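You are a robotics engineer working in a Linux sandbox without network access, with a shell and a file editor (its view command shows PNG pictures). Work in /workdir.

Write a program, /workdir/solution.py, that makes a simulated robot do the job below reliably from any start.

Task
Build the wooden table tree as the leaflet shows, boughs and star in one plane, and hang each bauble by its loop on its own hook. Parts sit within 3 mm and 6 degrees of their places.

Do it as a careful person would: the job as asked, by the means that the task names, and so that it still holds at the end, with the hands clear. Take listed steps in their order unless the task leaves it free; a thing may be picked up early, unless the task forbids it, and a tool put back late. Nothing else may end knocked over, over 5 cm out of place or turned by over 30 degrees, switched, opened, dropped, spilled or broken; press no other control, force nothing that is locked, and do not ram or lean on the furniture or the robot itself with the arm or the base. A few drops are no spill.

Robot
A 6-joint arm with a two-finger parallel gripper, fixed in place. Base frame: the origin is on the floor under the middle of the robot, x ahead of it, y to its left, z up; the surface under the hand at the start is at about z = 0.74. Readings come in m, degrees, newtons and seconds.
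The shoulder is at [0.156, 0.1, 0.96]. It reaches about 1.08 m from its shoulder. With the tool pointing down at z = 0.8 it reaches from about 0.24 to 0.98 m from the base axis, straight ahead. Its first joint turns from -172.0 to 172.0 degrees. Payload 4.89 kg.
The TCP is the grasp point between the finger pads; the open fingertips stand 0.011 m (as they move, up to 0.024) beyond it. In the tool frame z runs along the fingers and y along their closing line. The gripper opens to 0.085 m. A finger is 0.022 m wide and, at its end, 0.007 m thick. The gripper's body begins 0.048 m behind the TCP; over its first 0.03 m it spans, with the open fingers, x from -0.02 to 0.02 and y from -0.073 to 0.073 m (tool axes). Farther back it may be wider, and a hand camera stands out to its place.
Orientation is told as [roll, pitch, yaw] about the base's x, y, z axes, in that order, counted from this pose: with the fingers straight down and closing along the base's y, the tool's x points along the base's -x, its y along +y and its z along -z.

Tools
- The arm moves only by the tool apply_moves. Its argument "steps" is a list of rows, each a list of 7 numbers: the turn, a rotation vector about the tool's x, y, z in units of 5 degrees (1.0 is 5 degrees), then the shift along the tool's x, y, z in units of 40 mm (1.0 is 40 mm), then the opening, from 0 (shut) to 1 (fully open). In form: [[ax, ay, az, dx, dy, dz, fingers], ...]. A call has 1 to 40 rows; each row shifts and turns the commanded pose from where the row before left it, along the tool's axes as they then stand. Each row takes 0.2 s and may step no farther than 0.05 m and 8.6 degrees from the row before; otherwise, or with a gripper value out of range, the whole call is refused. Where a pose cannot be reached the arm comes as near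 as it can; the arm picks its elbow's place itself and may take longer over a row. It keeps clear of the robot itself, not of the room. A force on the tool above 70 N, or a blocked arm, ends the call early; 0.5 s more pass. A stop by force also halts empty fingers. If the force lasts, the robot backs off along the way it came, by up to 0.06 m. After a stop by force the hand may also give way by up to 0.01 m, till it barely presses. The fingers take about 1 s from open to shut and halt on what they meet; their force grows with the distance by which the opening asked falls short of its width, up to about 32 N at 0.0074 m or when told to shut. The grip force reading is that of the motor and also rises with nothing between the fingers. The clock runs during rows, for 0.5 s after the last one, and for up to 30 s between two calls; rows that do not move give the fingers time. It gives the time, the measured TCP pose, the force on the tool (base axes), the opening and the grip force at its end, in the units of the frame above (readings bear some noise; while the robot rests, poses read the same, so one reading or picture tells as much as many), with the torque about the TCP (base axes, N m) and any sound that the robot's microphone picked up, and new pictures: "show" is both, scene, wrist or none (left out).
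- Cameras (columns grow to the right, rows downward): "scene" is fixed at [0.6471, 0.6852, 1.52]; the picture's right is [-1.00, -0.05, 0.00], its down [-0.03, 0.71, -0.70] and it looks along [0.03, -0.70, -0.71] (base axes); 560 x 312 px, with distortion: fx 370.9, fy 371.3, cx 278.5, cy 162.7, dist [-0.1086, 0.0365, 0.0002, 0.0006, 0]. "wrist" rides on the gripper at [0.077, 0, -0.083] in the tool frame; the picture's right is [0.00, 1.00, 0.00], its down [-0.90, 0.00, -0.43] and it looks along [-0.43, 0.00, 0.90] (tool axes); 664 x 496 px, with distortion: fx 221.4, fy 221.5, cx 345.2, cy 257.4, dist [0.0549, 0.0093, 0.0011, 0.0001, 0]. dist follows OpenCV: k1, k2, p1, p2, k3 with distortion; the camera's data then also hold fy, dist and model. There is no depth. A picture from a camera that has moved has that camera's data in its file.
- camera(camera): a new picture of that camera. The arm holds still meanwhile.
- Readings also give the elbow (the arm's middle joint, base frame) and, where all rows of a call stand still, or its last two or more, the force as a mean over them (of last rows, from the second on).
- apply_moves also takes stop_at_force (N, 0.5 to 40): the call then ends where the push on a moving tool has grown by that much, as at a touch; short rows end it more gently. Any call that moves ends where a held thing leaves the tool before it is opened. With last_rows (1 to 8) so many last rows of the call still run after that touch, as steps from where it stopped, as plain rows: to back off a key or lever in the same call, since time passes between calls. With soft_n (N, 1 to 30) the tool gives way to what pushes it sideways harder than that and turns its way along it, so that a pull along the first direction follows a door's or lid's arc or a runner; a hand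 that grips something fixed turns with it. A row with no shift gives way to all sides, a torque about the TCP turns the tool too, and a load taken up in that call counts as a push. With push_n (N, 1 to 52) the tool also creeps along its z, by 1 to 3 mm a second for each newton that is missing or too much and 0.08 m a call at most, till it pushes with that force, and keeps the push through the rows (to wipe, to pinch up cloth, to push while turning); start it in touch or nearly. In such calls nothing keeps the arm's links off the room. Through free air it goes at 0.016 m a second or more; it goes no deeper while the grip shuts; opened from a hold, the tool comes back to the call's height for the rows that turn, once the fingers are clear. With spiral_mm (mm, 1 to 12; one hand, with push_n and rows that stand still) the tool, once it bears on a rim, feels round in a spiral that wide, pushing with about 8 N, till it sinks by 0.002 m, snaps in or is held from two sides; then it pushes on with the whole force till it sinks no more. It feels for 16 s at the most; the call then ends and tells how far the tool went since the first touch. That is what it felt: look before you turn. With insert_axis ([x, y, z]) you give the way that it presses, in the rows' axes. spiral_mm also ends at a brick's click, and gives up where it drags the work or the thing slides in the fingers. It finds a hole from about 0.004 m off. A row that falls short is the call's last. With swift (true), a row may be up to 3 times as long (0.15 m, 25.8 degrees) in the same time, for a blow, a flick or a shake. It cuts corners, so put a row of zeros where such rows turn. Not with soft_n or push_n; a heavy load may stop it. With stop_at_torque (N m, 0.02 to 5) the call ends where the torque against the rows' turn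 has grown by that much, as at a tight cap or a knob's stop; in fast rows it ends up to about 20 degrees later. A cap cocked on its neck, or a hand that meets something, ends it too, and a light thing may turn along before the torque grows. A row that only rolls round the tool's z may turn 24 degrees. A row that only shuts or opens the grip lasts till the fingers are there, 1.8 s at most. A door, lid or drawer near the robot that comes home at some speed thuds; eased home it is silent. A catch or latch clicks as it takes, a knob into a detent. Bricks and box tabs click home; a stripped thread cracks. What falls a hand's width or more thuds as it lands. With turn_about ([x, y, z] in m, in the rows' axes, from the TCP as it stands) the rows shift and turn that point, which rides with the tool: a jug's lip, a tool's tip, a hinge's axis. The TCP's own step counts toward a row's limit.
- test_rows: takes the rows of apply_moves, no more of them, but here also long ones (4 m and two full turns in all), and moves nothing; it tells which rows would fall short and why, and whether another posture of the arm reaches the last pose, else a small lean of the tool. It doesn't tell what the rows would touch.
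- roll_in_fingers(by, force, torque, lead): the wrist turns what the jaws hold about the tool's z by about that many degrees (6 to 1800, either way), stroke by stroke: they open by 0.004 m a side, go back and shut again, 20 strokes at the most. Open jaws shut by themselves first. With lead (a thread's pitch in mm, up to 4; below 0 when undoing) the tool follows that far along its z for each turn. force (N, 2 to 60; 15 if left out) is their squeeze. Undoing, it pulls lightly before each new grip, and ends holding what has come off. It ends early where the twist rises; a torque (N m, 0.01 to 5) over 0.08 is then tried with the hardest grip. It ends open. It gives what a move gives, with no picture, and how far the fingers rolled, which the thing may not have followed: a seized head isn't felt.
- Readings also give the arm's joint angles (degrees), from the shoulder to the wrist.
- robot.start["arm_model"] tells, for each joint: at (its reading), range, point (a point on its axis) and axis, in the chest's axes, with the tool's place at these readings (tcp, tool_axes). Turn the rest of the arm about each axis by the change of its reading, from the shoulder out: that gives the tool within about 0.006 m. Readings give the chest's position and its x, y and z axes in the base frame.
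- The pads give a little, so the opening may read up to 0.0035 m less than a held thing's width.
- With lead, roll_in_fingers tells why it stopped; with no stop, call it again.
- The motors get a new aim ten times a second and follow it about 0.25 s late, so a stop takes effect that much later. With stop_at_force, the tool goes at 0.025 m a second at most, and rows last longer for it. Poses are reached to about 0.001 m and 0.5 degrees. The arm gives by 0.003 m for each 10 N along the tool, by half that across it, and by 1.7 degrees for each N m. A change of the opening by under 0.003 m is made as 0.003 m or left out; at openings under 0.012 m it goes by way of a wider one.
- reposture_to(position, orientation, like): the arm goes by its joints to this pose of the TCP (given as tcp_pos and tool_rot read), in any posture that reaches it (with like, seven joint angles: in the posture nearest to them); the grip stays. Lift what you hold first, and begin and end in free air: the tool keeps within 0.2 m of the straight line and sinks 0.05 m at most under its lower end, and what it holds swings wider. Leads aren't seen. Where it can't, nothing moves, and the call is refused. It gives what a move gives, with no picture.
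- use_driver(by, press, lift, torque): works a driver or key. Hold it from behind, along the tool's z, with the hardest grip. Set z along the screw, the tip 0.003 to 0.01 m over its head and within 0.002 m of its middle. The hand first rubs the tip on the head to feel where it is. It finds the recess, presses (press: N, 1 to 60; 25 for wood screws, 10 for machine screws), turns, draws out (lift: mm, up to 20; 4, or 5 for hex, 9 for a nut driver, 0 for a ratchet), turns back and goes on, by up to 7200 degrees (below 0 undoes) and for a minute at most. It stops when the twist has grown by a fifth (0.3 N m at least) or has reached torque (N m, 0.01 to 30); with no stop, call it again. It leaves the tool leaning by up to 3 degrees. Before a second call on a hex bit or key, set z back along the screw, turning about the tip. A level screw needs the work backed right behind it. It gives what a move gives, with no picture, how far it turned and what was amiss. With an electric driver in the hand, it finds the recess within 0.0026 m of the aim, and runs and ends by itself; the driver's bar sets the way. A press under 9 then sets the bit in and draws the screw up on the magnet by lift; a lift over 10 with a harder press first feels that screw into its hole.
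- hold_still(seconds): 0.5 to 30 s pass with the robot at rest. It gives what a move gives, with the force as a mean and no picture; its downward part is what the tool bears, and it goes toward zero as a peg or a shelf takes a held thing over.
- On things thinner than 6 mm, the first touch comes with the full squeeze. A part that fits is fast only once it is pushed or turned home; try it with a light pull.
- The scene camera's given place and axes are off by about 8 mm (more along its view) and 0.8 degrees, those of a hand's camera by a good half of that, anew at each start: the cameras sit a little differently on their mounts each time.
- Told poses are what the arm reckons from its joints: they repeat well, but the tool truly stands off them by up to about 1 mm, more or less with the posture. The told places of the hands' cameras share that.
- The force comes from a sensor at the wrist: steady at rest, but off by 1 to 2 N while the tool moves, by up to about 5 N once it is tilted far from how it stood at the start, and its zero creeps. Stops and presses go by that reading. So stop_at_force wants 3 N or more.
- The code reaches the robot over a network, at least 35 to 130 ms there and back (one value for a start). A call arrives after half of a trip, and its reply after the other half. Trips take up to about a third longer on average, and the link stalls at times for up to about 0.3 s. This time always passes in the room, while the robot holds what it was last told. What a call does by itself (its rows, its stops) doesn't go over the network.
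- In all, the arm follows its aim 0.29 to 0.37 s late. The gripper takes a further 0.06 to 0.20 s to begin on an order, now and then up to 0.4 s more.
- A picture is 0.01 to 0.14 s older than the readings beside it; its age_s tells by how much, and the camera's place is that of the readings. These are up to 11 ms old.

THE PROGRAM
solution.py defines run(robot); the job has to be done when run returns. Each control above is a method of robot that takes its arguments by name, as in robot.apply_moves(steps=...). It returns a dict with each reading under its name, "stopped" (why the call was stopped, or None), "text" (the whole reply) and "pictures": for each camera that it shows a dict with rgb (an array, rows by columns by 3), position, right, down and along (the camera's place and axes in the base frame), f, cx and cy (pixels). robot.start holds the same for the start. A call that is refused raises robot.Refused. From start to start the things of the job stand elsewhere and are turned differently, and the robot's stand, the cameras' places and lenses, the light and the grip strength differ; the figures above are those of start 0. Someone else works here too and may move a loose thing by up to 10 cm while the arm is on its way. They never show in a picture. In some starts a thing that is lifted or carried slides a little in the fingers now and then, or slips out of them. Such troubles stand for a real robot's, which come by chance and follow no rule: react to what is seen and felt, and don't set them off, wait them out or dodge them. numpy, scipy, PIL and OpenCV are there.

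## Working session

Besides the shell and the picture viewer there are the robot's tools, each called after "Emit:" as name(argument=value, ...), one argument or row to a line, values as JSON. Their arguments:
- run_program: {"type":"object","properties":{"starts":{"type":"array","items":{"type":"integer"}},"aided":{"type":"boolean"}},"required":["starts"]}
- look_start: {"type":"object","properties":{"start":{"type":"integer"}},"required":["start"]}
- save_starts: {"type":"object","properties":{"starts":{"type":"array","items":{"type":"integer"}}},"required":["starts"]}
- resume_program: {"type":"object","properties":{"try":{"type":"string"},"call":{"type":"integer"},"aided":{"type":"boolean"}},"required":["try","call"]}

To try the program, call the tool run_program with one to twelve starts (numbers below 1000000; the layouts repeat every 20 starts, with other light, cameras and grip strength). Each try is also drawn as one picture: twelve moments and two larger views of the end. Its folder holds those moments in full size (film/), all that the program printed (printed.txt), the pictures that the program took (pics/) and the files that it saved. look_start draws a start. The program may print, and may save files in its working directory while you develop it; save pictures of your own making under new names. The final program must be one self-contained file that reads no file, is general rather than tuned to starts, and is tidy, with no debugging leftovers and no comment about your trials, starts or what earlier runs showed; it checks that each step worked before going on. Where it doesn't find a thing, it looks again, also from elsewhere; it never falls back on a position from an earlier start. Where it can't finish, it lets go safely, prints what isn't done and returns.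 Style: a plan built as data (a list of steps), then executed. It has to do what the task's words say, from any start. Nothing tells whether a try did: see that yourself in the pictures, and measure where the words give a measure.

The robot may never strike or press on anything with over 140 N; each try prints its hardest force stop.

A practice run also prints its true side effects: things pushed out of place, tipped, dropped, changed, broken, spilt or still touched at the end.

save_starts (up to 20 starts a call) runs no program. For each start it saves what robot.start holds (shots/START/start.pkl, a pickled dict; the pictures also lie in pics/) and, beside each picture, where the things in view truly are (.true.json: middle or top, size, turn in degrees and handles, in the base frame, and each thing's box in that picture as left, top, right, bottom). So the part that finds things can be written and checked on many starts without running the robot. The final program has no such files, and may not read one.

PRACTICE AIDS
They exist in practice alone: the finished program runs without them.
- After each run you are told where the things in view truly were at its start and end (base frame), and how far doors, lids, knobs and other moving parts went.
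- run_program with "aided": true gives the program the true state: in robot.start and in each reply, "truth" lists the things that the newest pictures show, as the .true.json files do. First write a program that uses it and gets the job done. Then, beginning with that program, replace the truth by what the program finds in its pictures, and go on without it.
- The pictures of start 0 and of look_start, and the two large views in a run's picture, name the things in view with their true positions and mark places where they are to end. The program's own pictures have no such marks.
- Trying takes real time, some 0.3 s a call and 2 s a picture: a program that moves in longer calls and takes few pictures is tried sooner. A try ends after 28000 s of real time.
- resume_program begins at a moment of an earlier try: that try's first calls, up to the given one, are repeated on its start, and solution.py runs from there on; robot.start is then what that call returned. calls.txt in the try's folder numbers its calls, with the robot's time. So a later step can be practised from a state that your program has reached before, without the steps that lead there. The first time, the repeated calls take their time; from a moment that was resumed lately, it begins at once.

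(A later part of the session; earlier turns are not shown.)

View /workdir/v/a.png

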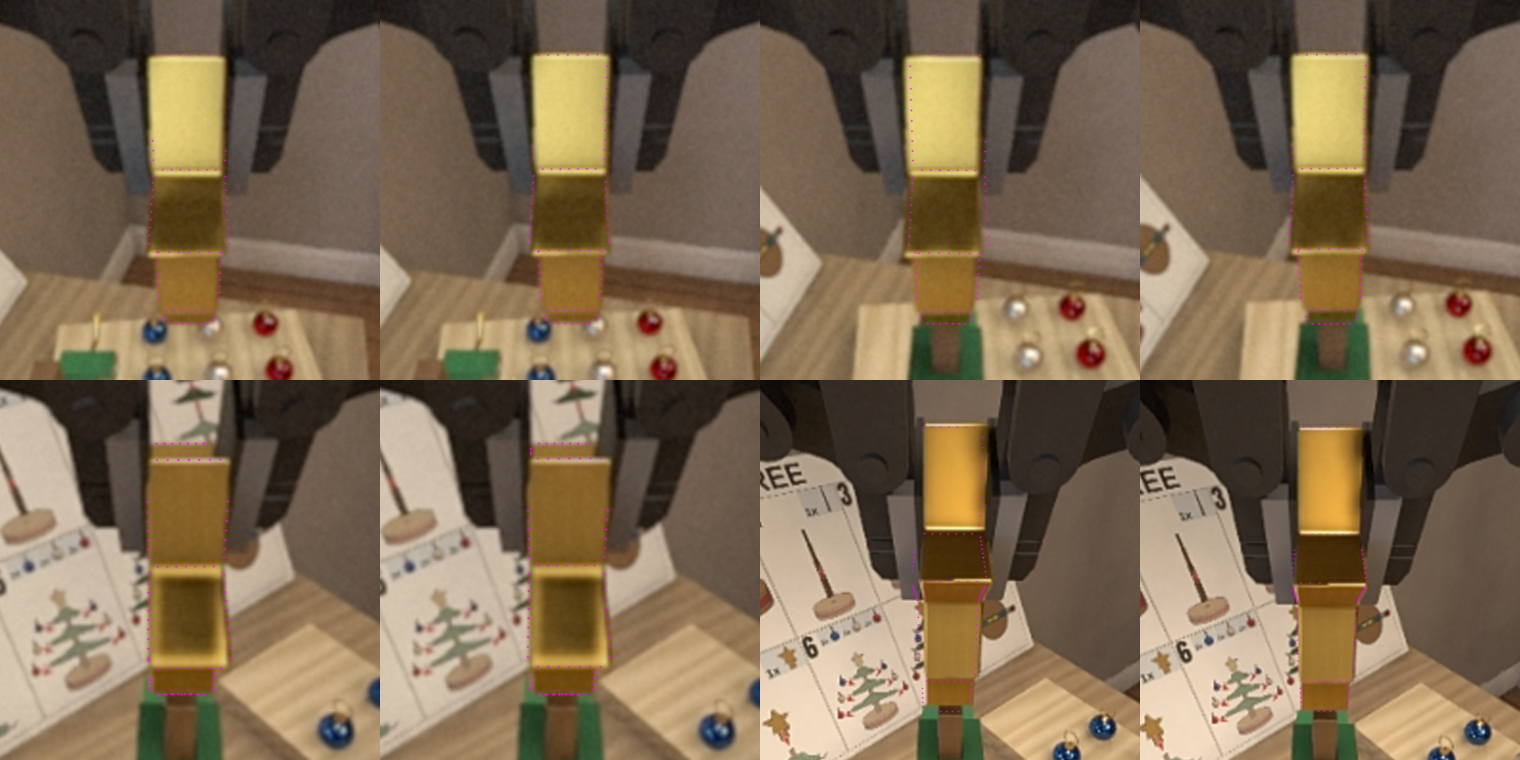

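```bash
cd /workdir && wc -l src/*.py && cat src/i_job.py
```

```text
  103 src/a_geometry.py
  201 src/b_shapes.py
  227 src/c_vision.py
   46 src/d_calibration.py
  156 src/d_finding.py
  160 src/e_room.py
   67 src/f_arm.py
  253 src/g_plan.py
  205 src/h_bench.py
  395 src/i_job.py
 1813 total


# ---------------------------------------------------------------- the job

LOOSE = (5, 5, 2, 6, 6, 10)  # the slack of a part that has fallen or is new in its place
SLIDES = (np.arange(-4, 4.1, 4 / 3), 0, np.arange(-20, 4.1), 0, np.arange(-18, 18.1, 1.2), 0)
PECKS = [0.9 * MM * math.sqrt(i) * heading(137.5 * i) for i in range(12)]
WIGGLE = ((1, 0, 3), (0, 1, -3), (-1, 0, 3), (0, -1, -3), (0, 0, 0))  # mm along x and y, degrees about z
PUSH = 5.0  # newtons
ROUNDS = 8  # how often a step may be taken up


class Job(Bench):
    """Carries out the plan's steps."""

    def __init__(self, robot):
        super().__init__(robot)
        self.width = 0.0  # of the load, between the fingers
        self.last_seen = {}  # the places of the parts that are lost
        self.misses = []  # the tool poses at which the fingers have failed to get hold of a part
        self.ways_back = []  # steps that lay each part back where it stood, or a bough on top of the trunk's holder

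    def prepare(self):
        self.survey()
        spread = joined(self.others()).points
        corners = spread[ConvexHull(spread[:, :2]).vertices]
        places = [(part, self.carriers[part], self.where(part)) for part in (step.part for step in PLAN)]
        places += [(part, "holder", self.where("holder") @ pose(HOLDER_HEIGHT * Z)) for part in BOUGH_HALVES]
        for part, onto, T in places:
            back = inverse(self.where(onto))
            x, y, z = carry(back, T[:3, 3])
            ground = tuple(map(tuple, carry(back, corners)[:, :2]))
            self.ways_back.append(Step("lay", part, onto, (x, y, z), z + 0.03, yaw=yaw_of(back @ T), ground=ground))

    def choose_plane(self):
        """Of the two planes that the square trunk allows, takes the one in which the rest is easier."""
        def cost(turn):
            things, total = dict(self.things), 0.0
            things["trunk"] = (TRUNK, self.where("trunk") @ pose(turn=turn * Z))
            for step in PLAN[1:]:
                way = best_way(step, things, grips(KINDS[step.part], things[step.part][1]))
                total += 100 if way is None else way[0] ** 2
                things[step.part] = (KINDS[step.part].shape, things[step.onto][1] @ pose(step.place))
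            return total
        self.put("trunk", self.where("trunk") @ pose(turn=min((0, 90), key=cost) * Z))

    # ------------------------------------------------------------ how things stand

    def pose_of(self, part):
        return self.where(part) if part in self.things else self.arm.pose @ self.load[1]

    def way(self, step):
        if self.load:
            return best_way(step, self.things, [Grip(0.0, inverse(self.load[1]), self.width)])
        T = self.where(step.part)
        holds = [Grip(hold.cost + 2 * sum(is_near(T @ hold.tool, miss, 0.015, 18) for miss in self.misses), hold.tool, hold.width)
                 for hold in grips(KINDS[step.part], T)]
        return best_way(step, self.things, holds)

    def way_back(self, part):
        return min((step for step in self.ways_back if step.part == part), key=lambda step: (self.way(step) or [math.inf])[0])

    def home(self, step):
        """The part's pose in its place; of those that look alike, the one that it is nearest to."""
        homes = [self.where(step.onto) @ upright(step.place, step.yaw + yaw) for yaw in range(0, 360, KINDS[step.part].period)]
        return min(homes, key=lambda T: apart(T, self.pose_of(step.part))[1])

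    def is_threaded(self, step):
        x, y, z = carry(inverse(self.where(step.onto)), self.pose_of(step.part)[:3, 3])
        return step.action == "seat" and math.hypot(x, y) < 6 * MM and z < step.top and tilt_of(self.pose_of(step.part)) < FALLEN

    def is_done(self, step):
        """A seated part can only be centred or else well off, so it is the height that tells."""
        if not {step.part, step.onto} <= set(self.things):
            return False
        T, home = self.where(step.part), self.home(step)
        if step.action == "hang":
            return is_near(T, home, 8 * MM, 180)
        return is_near(T, home, 7 * MM, 6) and abs(T[2, 3] - home[2, 3]) < 3.5 * MM

    def is_holding(self):
        self.arm.move(rest=3)
        return self.arm.gap > self.width - 3 * MM

    def lose(self, part):
        self.last_seen[part] = self.pose_of(part)[:3, 3]
        self.things.pop(part, None)

    def seek(self, step):
        """Looks for a lost part, first in its place or holder if it was lost there; tells whether it was found."""
        kind, lost_at = KINDS[step.part], self.last_seen[step.part]
        for move in [step] + [back for back in self.ways_back if back.part == step.part and kind.shape is not BAUBLE]:
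            home = self.where(move.onto) @ upright(move.place, move.yaw)
            if norm(home[:2, 3] - lost_at[:2]) < 0.05:
                self.note(step.part, home, move.onto)
                views = self.views_round(carry(home, kind.middle * Z), 0.1 + kind.middle)
                del self.things[step.part]
                views = self.screened(views)
                turned, asides = [home @ pose(turn=yaw * Z) for yaw in range(-75, 91, 15)], np.arange(-18, 19, 3)
                heights = np.arange(0, max(move.top - move.place[2], 0) / MM + 5, 2)
                starts = [T for spans in ((0, 0, heights), (asides, asides, 0))
                          for T in scan(kind.shape, turned, views, (*spans, 0, 0, (-5, 0, 5)))]
                found = best_fit(kind.shape, starts, views, (3, 3, 2, 4, 4, 5))
                if is_seen(kind.shape, found):
                    self.note(step.part, found.pose, move.onto)
                    return True
        searched = []
        for place in [lost_at] + [carry(self.where(move.onto), move.place) for move in (PLAN[0], *self.ways_back)]:
            if all(norm(place[:2] - other[:2]) > 0.15 for other in searched):
                searched.append(place)
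                if self.find_fallen(step.part, place):
                    return True
        return False

    def check_load(self, name, *views):
        """Measures how the part sits in the fingers, where it may have slid."""
        shape, held = self.load
        if self.arm.gap < self.width - 3 * MM:
            raise Trouble(f"the {name} has slipped")
        views = [view.behind(*self.others()).from_tool() for view in views]
        slack = {BAUBLE: (1, 1.5, 2, 6, 1.5, 8), TRUNK: (2, 2, 0.7, 2, 0.7, 2)}.get(shape, (0.5, 2, 0.4, 2, 0.5, 2))
        about = pose(held[:3, 3]) if shape is BAUBLE else pose(PADS, azimuth(self.arm.pose[2, [2, 0]]) * Y)  # with z up

        def merit(found):
            """Things mostly slide along z; a bough readily swings, too."""
            slide = inverse(about) @ found.pose @ inverse(held) @ about
            swing = {STAR: 22, TRUNK: 22, BAUBLE: 50}.get(shape, 100)
            return found.support - (slide[0, 3] / 0.01) ** 2 - (norm(turn_of(slide)) / swing) ** 2

        found = fit(shape, held, views, slack)
        if found.support < 0.9:
            if shape is BAUBLE:
                starts = [held] + scan(BALL, [held], views, (0, 0, np.arange(-18, 8.1), 0, 0, 0), about, 4)
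                ball = best_fit(BALL, starts, views, (0.7, 1, 2, 0, 0, 0), (3, 2, 2), about).pose
                starts = [ball @ pose(turn=roll * X) for roll in (0, -7, 7, -14, 14)]
                slid = best_fit(shape, starts, views, slack, (4, 3, 2, 2), merit=merit)
            else:
                starts = scan(shape, [held], views, SLIDES, about, 16)
                slid = best_fit(shape, starts, views, (1.5, 2, 3, 2, 3, 2), (4, 3, 2, 2), about, merit=merit)
            found = slid if merit(slid) > merit(found) + 0.05 else found
        if found.support < SEEN - 0.18:
            raise Trouble(f"the {name} does not sit in the fingers as it should")
        self.load = (shape, found.pose)

    # ------------------------------------------------------------ picking up and letting go

    def take(self, step):
        name, kind, arm = step.part, KINDS[step.part], self.arm
        slack = LOOSE if name in self.last_seen else kind.slack
        turns = (0, 20, -20, 40, -40) if kind.shape is TRUNK else (0,)
        for _ in range(5):
            way, before = self.way(step), self.where(name)
            if way is None:
                raise Trouble(f"the {name} cannot be reached")
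            grasp, width = before @ way[1].tool, way[1].width
            arm.opening = opening_for(kind, width)
            views = self.glances(hover(grasp, kind), 0.045, 0.0)
            if not self.measure(name, views, slack, turns):
                if name in self.last_seen or not self.follow(name) or self.where(name) is before:
                    self.lose(name)
                    raise Trouble(f"the {name} is not where it was")
            elif is_near(before, self.where(name), 0.01, 12):
                change, pads = self.where(name) @ inverse(before), carry(grasp, PADS)
                if self.close_on(name, upright(carry(change, pads), turn_of(change)[2]) @ pose(-pads) @ grasp, width, views, slack):
                    if not self.is_threaded(step):
                        arm.go(shifted(arm.pose, 0.05 * Z), stride=0.01)
                    return
        raise Trouble(f"the {name} would not be picked up")

    def close_on(self, name, grasp, width, views, slack):
        """Goes in on a part and grips it if it is still there; tells whether the fingers hold it."""
        kind, arm = KINDS[name], self.arm
        if (arm.feel(hover(grasp, kind), grasp, stride=0.005, rest=2, show="wrist")
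                and fit(kind.shape, self.where(name), self.screened([arm.view], name), slack, (2, 2)).support > SEEN - 0.2):
            self.measure(name, views + [arm.view], slack)
            held = squared(kind, inverse(arm.pose) @ self.where(name))
            arm.fingers(0.0)
            if abs(arm.gap - width + 1.5 * MM) < 3 * MM:
                self.load, self.width = (kind.shape, held), width
                del self.things[name]
                return True
            arm.fingers(opening_for(kind, width))
        self.misses.append(grasp)
        arm.move(hover(grasp, kind), stride=0.01)
        return False

    def let_go(self, step):
        """Opens the fingers, backs off and looks where the part has stayed."""
        arm = self.arm
        self.note(step.part, self.pose_of(step.part), step.onto)
        self.load = None
        arm.fingers(release_for(step, self.width))
        views, slack = [arm.look(backed_off(arm.pose), stride=0.012)], (3, 3, 2, 8, 8, 15)
        if step.action == "hang":
            self.put(step.part, self.home(step))
        elif step.action == "seat":
            T = self.where(step.part)
            sides = [wrap(yaw_of(T) - bearing(T[:3, 3]) + turn, 180) for turn in (90, 45, 135)]
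            views, slack = self.views_round(carry(T, KINDS[step.part].middle * Z), 0.14, (*sides, *SIDES), 2), (3, 3, 2, 1, 1, 3)
            self.measure(step.onto, views, (3, 3, 0, 0.5, 0.5, 0))
        if step.action == "lay" or not self.measure(step.part, views, slack):
            self.lose(step.part)
        elif step.action == "seat" and self.is_done(step):
            self.put(step.part, shifted(self.where(step.part), (self.home(step) - self.where(step.part))[2, 3] * Z))

    # ------------------------------------------------------------ bringing a part to its place

    def line_up(self, step):
        """Brings the load near the way into its place and measures both; gives the load's poses along that way."""
        looked_from = None
        for _ in range(5):
            way = self.way(step)
            if way is None:
                raise Trouble(f"the {step.part} cannot be brought to its place")
            stages = [self.where(step.onto) @ stage for stage in lead_in(step, way[2])]
            front = stages[0] @ inverse(self.load[1])
            if looked_from is not None and is_near(front, looked_from, 0.025, 30):
                return stages
            views = self.glances(front, 0.0) if step.action == "lay" else self.peeks(front, step.onto, (*step.place[:2], step.top))
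            self.check_load(step.part, *views)
            looked_from = front
            if step.action != "lay" and not self.measure_onto(step.onto, views):
                if not self.follow(step.onto):
                    raise Trouble(f"the {step.onto} is not where it was")
                looked_from = front if step.action == "hang" else None
        raise Trouble(f"the {step.onto} would not stay in its place")

    def measure_onto(self, name, views):
        if name == "trunk":
            return self.measure(name, views, (3, 3, 0.6, 1, 1, 1), height=0.03)
        if name != "foot":
            return self.measure(name, views, (3, 3, 0.7, 1.5, 2, 2))
        if not self.measure(name, views, (4, 4, 0, 0, 0, 3), (0, 15, -15)):
            return False
        self.put(name, fit(FOOT_HOLE, self.where(name), self.screened(views, name), (1, 1, 0, 0, 0, 3), (3, 2, 2)).pose)
        return True

    def off(self, T):
        """Where the load is, seen from a pose."""
        return (inverse(T) @ self.arm.pose @ self.load[1])[:3, 3]

    def aim(self, T):
        """Brings the load to a pose; the arm moves in small jumps, so it may take a second go."""
        for _ in range(2):
            self.arm.go(T @ inverse(self.load[1]), stride=0.01, rest=1)
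            if np.abs(self.off(T)[:2]).max() < 0.5 * MM:
                break

    def slide(self, T, height, stride, force=TOUCH):
        """Moves the load along a pose's z till it touches or has this height there; gives the height reached."""
        self.arm.feel(shifted(self.arm.pose, (height - self.off(T)[2]) * T[:3, 2]), stride=stride, force=force)
        return self.off(T)[2]

    def wiggle(self, home):
        """Presses lightly and works the load about, which frees it where it has jammed."""
        now, grip = home @ pose(self.off(home)), inverse(self.load[1])
        self.arm.go(*[now @ pose((x * MM, y * MM, -2 * MM), turn * Z) @ grip for x, y, turn in WIGGLE])

    def enter(self, step, home):
        """Feels for the mouth of the close fit and works the load into it; failing that, takes it off again."""
        mouth = step.mouth - step.place[2]
        for i, peck in enumerate(PECKS):
            if self.off(home)[2] < mouth - 5 * MM:
                break
            if i % 4 == 0:
                self.slide(home, mouth + 8 * MM, 0.005)
                self.check_load(step.part, self.arm.look(self.arm.pose))
                if self.off(home)[2] > mouth + 14 * MM:
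                    break
            self.aim(home @ pose(peck + (mouth + 3 * MM) * Z))
            if self.slide(home, mouth - 8 * MM, 0.0012, PUSH) > mouth - 5 * MM:
                self.wiggle(home)
                self.slide(home, mouth - 8 * MM, 0.0012, PUSH)
        if self.off(home)[2] > mouth - 5 * MM:
            self.aim(home @ pose((self.off(home)[2] + 3 * MM) * Z))
            self.slide(home, step.top + 0.03 - step.place[2], 0.005)
            raise Trouble(f"the {step.part} does not go in")

    def seat(self, step):
        if not self.is_threaded(step):
            self.arm.go(self.line_up(step)[0] @ inverse(self.load[1]), stride=0.02)
        home = self.home(step)
        self.enter(step, home)
        for force in (PUSH, PUSH, 1.5 * PUSH, 2 * PUSH, 3 * PUSH):
            if self.off(home)[2] < 6 * MM or self.slide(home, 4 * MM, 0.004, force) < 6 * MM:
                self.slide(home, -4 * MM, 0.0012, force + PUSH / 2)
            self.check_load(step.part, self.arm.look(self.arm.pose))
            if self.off(home)[2] < 3 * MM:
                break
            self.wiggle(home)

    def hang(self, step):
        arm, stages = self.arm, self.line_up(step)
        tool = [stage @ inverse(self.load[1]) for stage in stages]

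        def check_loop(stage):
            self.check_load(step.part, arm.view)
            if norm(carry(self.pose_of(step.part), LOOP_HEIGHT * Z) - carry(stage, LOOP_HEIGHT * Z)) > 4 * MM:
                raise Trouble(f"the {step.part}'s loop is off the line of its hook")

        arm.look(*(self.way_to(tool[0]) or tool[:1]), stride=0.02)
        check_loop(stages[0])
        tool = [stage @ inverse(self.load[1]) for stage in stages]
        try:
            if not arm.feel(*tool[:3], stride=0.004, rest=2, show="wrist"):
                raise Trouble(f"the {step.part} has met something on the way to its hook")
            check_loop(stages[2])
        except Trouble:
            if self.is_holding():
                arm.move(*[T for T in tool[1::-1] if apart(T, tool[2])[0] > apart(arm.pose, tool[2])[0]], stride=0.004)
            raise
        arm.feel(stages[3] @ inverse(self.load[1]), stride=0.002)

    def lay(self, step):
        above, down = (stage @ inverse(self.load[1]) for stage in self.line_up(step))
        self.arm.go(above, stride=0.02)
        if self.arm.feel(shifted(down, 3 * MM * Z), stride=0.003):
            self.arm.feel(shifted(down, -8 * MM * Z), stride=0.001)

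    # ------------------------------------------------------------ seeing a step through

    def perform(self, step):
        if not self.load:
            self.take(step)
        getattr(self, step.action)(step)
        self.let_go(step)

    def carry_out(self, step):
        """Works at a step till it is done; tells whether it is.

        A part that lies or is held so that it cannot go to its place is first laid back where it came from.
        """
        for _ in range(ROUNDS):
            try:
                if not (self.load or step.part in self.things or self.seek(step)):
                    print(f"The {step.part} is nowhere to be seen.")
                    return False
                if self.is_done(step):
                    return True
                self.perform(step if self.is_threaded(step) or self.way(step) else self.way_back(step.part))
            except Trouble as trouble:
                print(f"Setback: {trouble}.")
                if self.load and not self.is_holding():
                    self.set_down(step.part)
        if self.load and not self.is_threaded(step):
            with contextlib.suppress(Trouble):
                self.perform(self.way_back(step.part))
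        if self.load:
            self.set_down(step.part)
        return self.is_done(step)

    def set_down(self, part):
        """Lowers whatever is still between the fingers onto what is under it, and lets go."""
        arm = self.arm
        if arm.gap > 3 * MM:
            arm.move(shifted(arm.pose, (TABLE - arm.pose[2, 3]) * Z), stride=0.004, stop_at_force=TOUCH)
        self.lose(part)
        self.load = None
        arm.fingers(opening_for(KINDS[part], self.width))
        if self.is_clear(backed_off(arm.pose)):
            arm.move(backed_off(arm.pose), stride=0.012)

    def fallen_since(self, steps):
        """Looks the tree over, and gives up for lost the baubles of these steps that do not show on their hooks."""
        views = self.views_round(carry(self.where("trunk"), TRUNK_HEIGHT / 2 * Z), 0.2)
        gone = [step for step in steps if not self.measure(step.part, views, (3, 3, 2, 5, 5, 15))]
        if gone:
            self.follow("foot")
        for step in gone:
            self.lose(step.part)
        return gone

    def work_through(self, plan, done):
        """Carries out the plan and adds its steps to a set as they are done; all builds on the seated parts."""
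        for step in plan:
            if self.carry_out(step):
                done.add(step)
            elif step.action == "seat":
                return
            if step.part == "trunk":
                self.choose_plane()
        gone = self.fallen_since([step for step in plan if step.action == "hang" and step in done])
        done.difference_update(gone)
        done.update(filter(self.carry_out, gone))


def run(robot):
    job, done = Job(robot), set()
    try:
        job.prepare()
        job.work_through(PLAN, done)
    except Trouble as trouble:
        print(f"Stopped: {trouble}.")
    left = [step.part for step in PLAN if step not in done]
    print("Not done: " + ", ".join(left) if left else "The tree is built and its baubles hang.")
```

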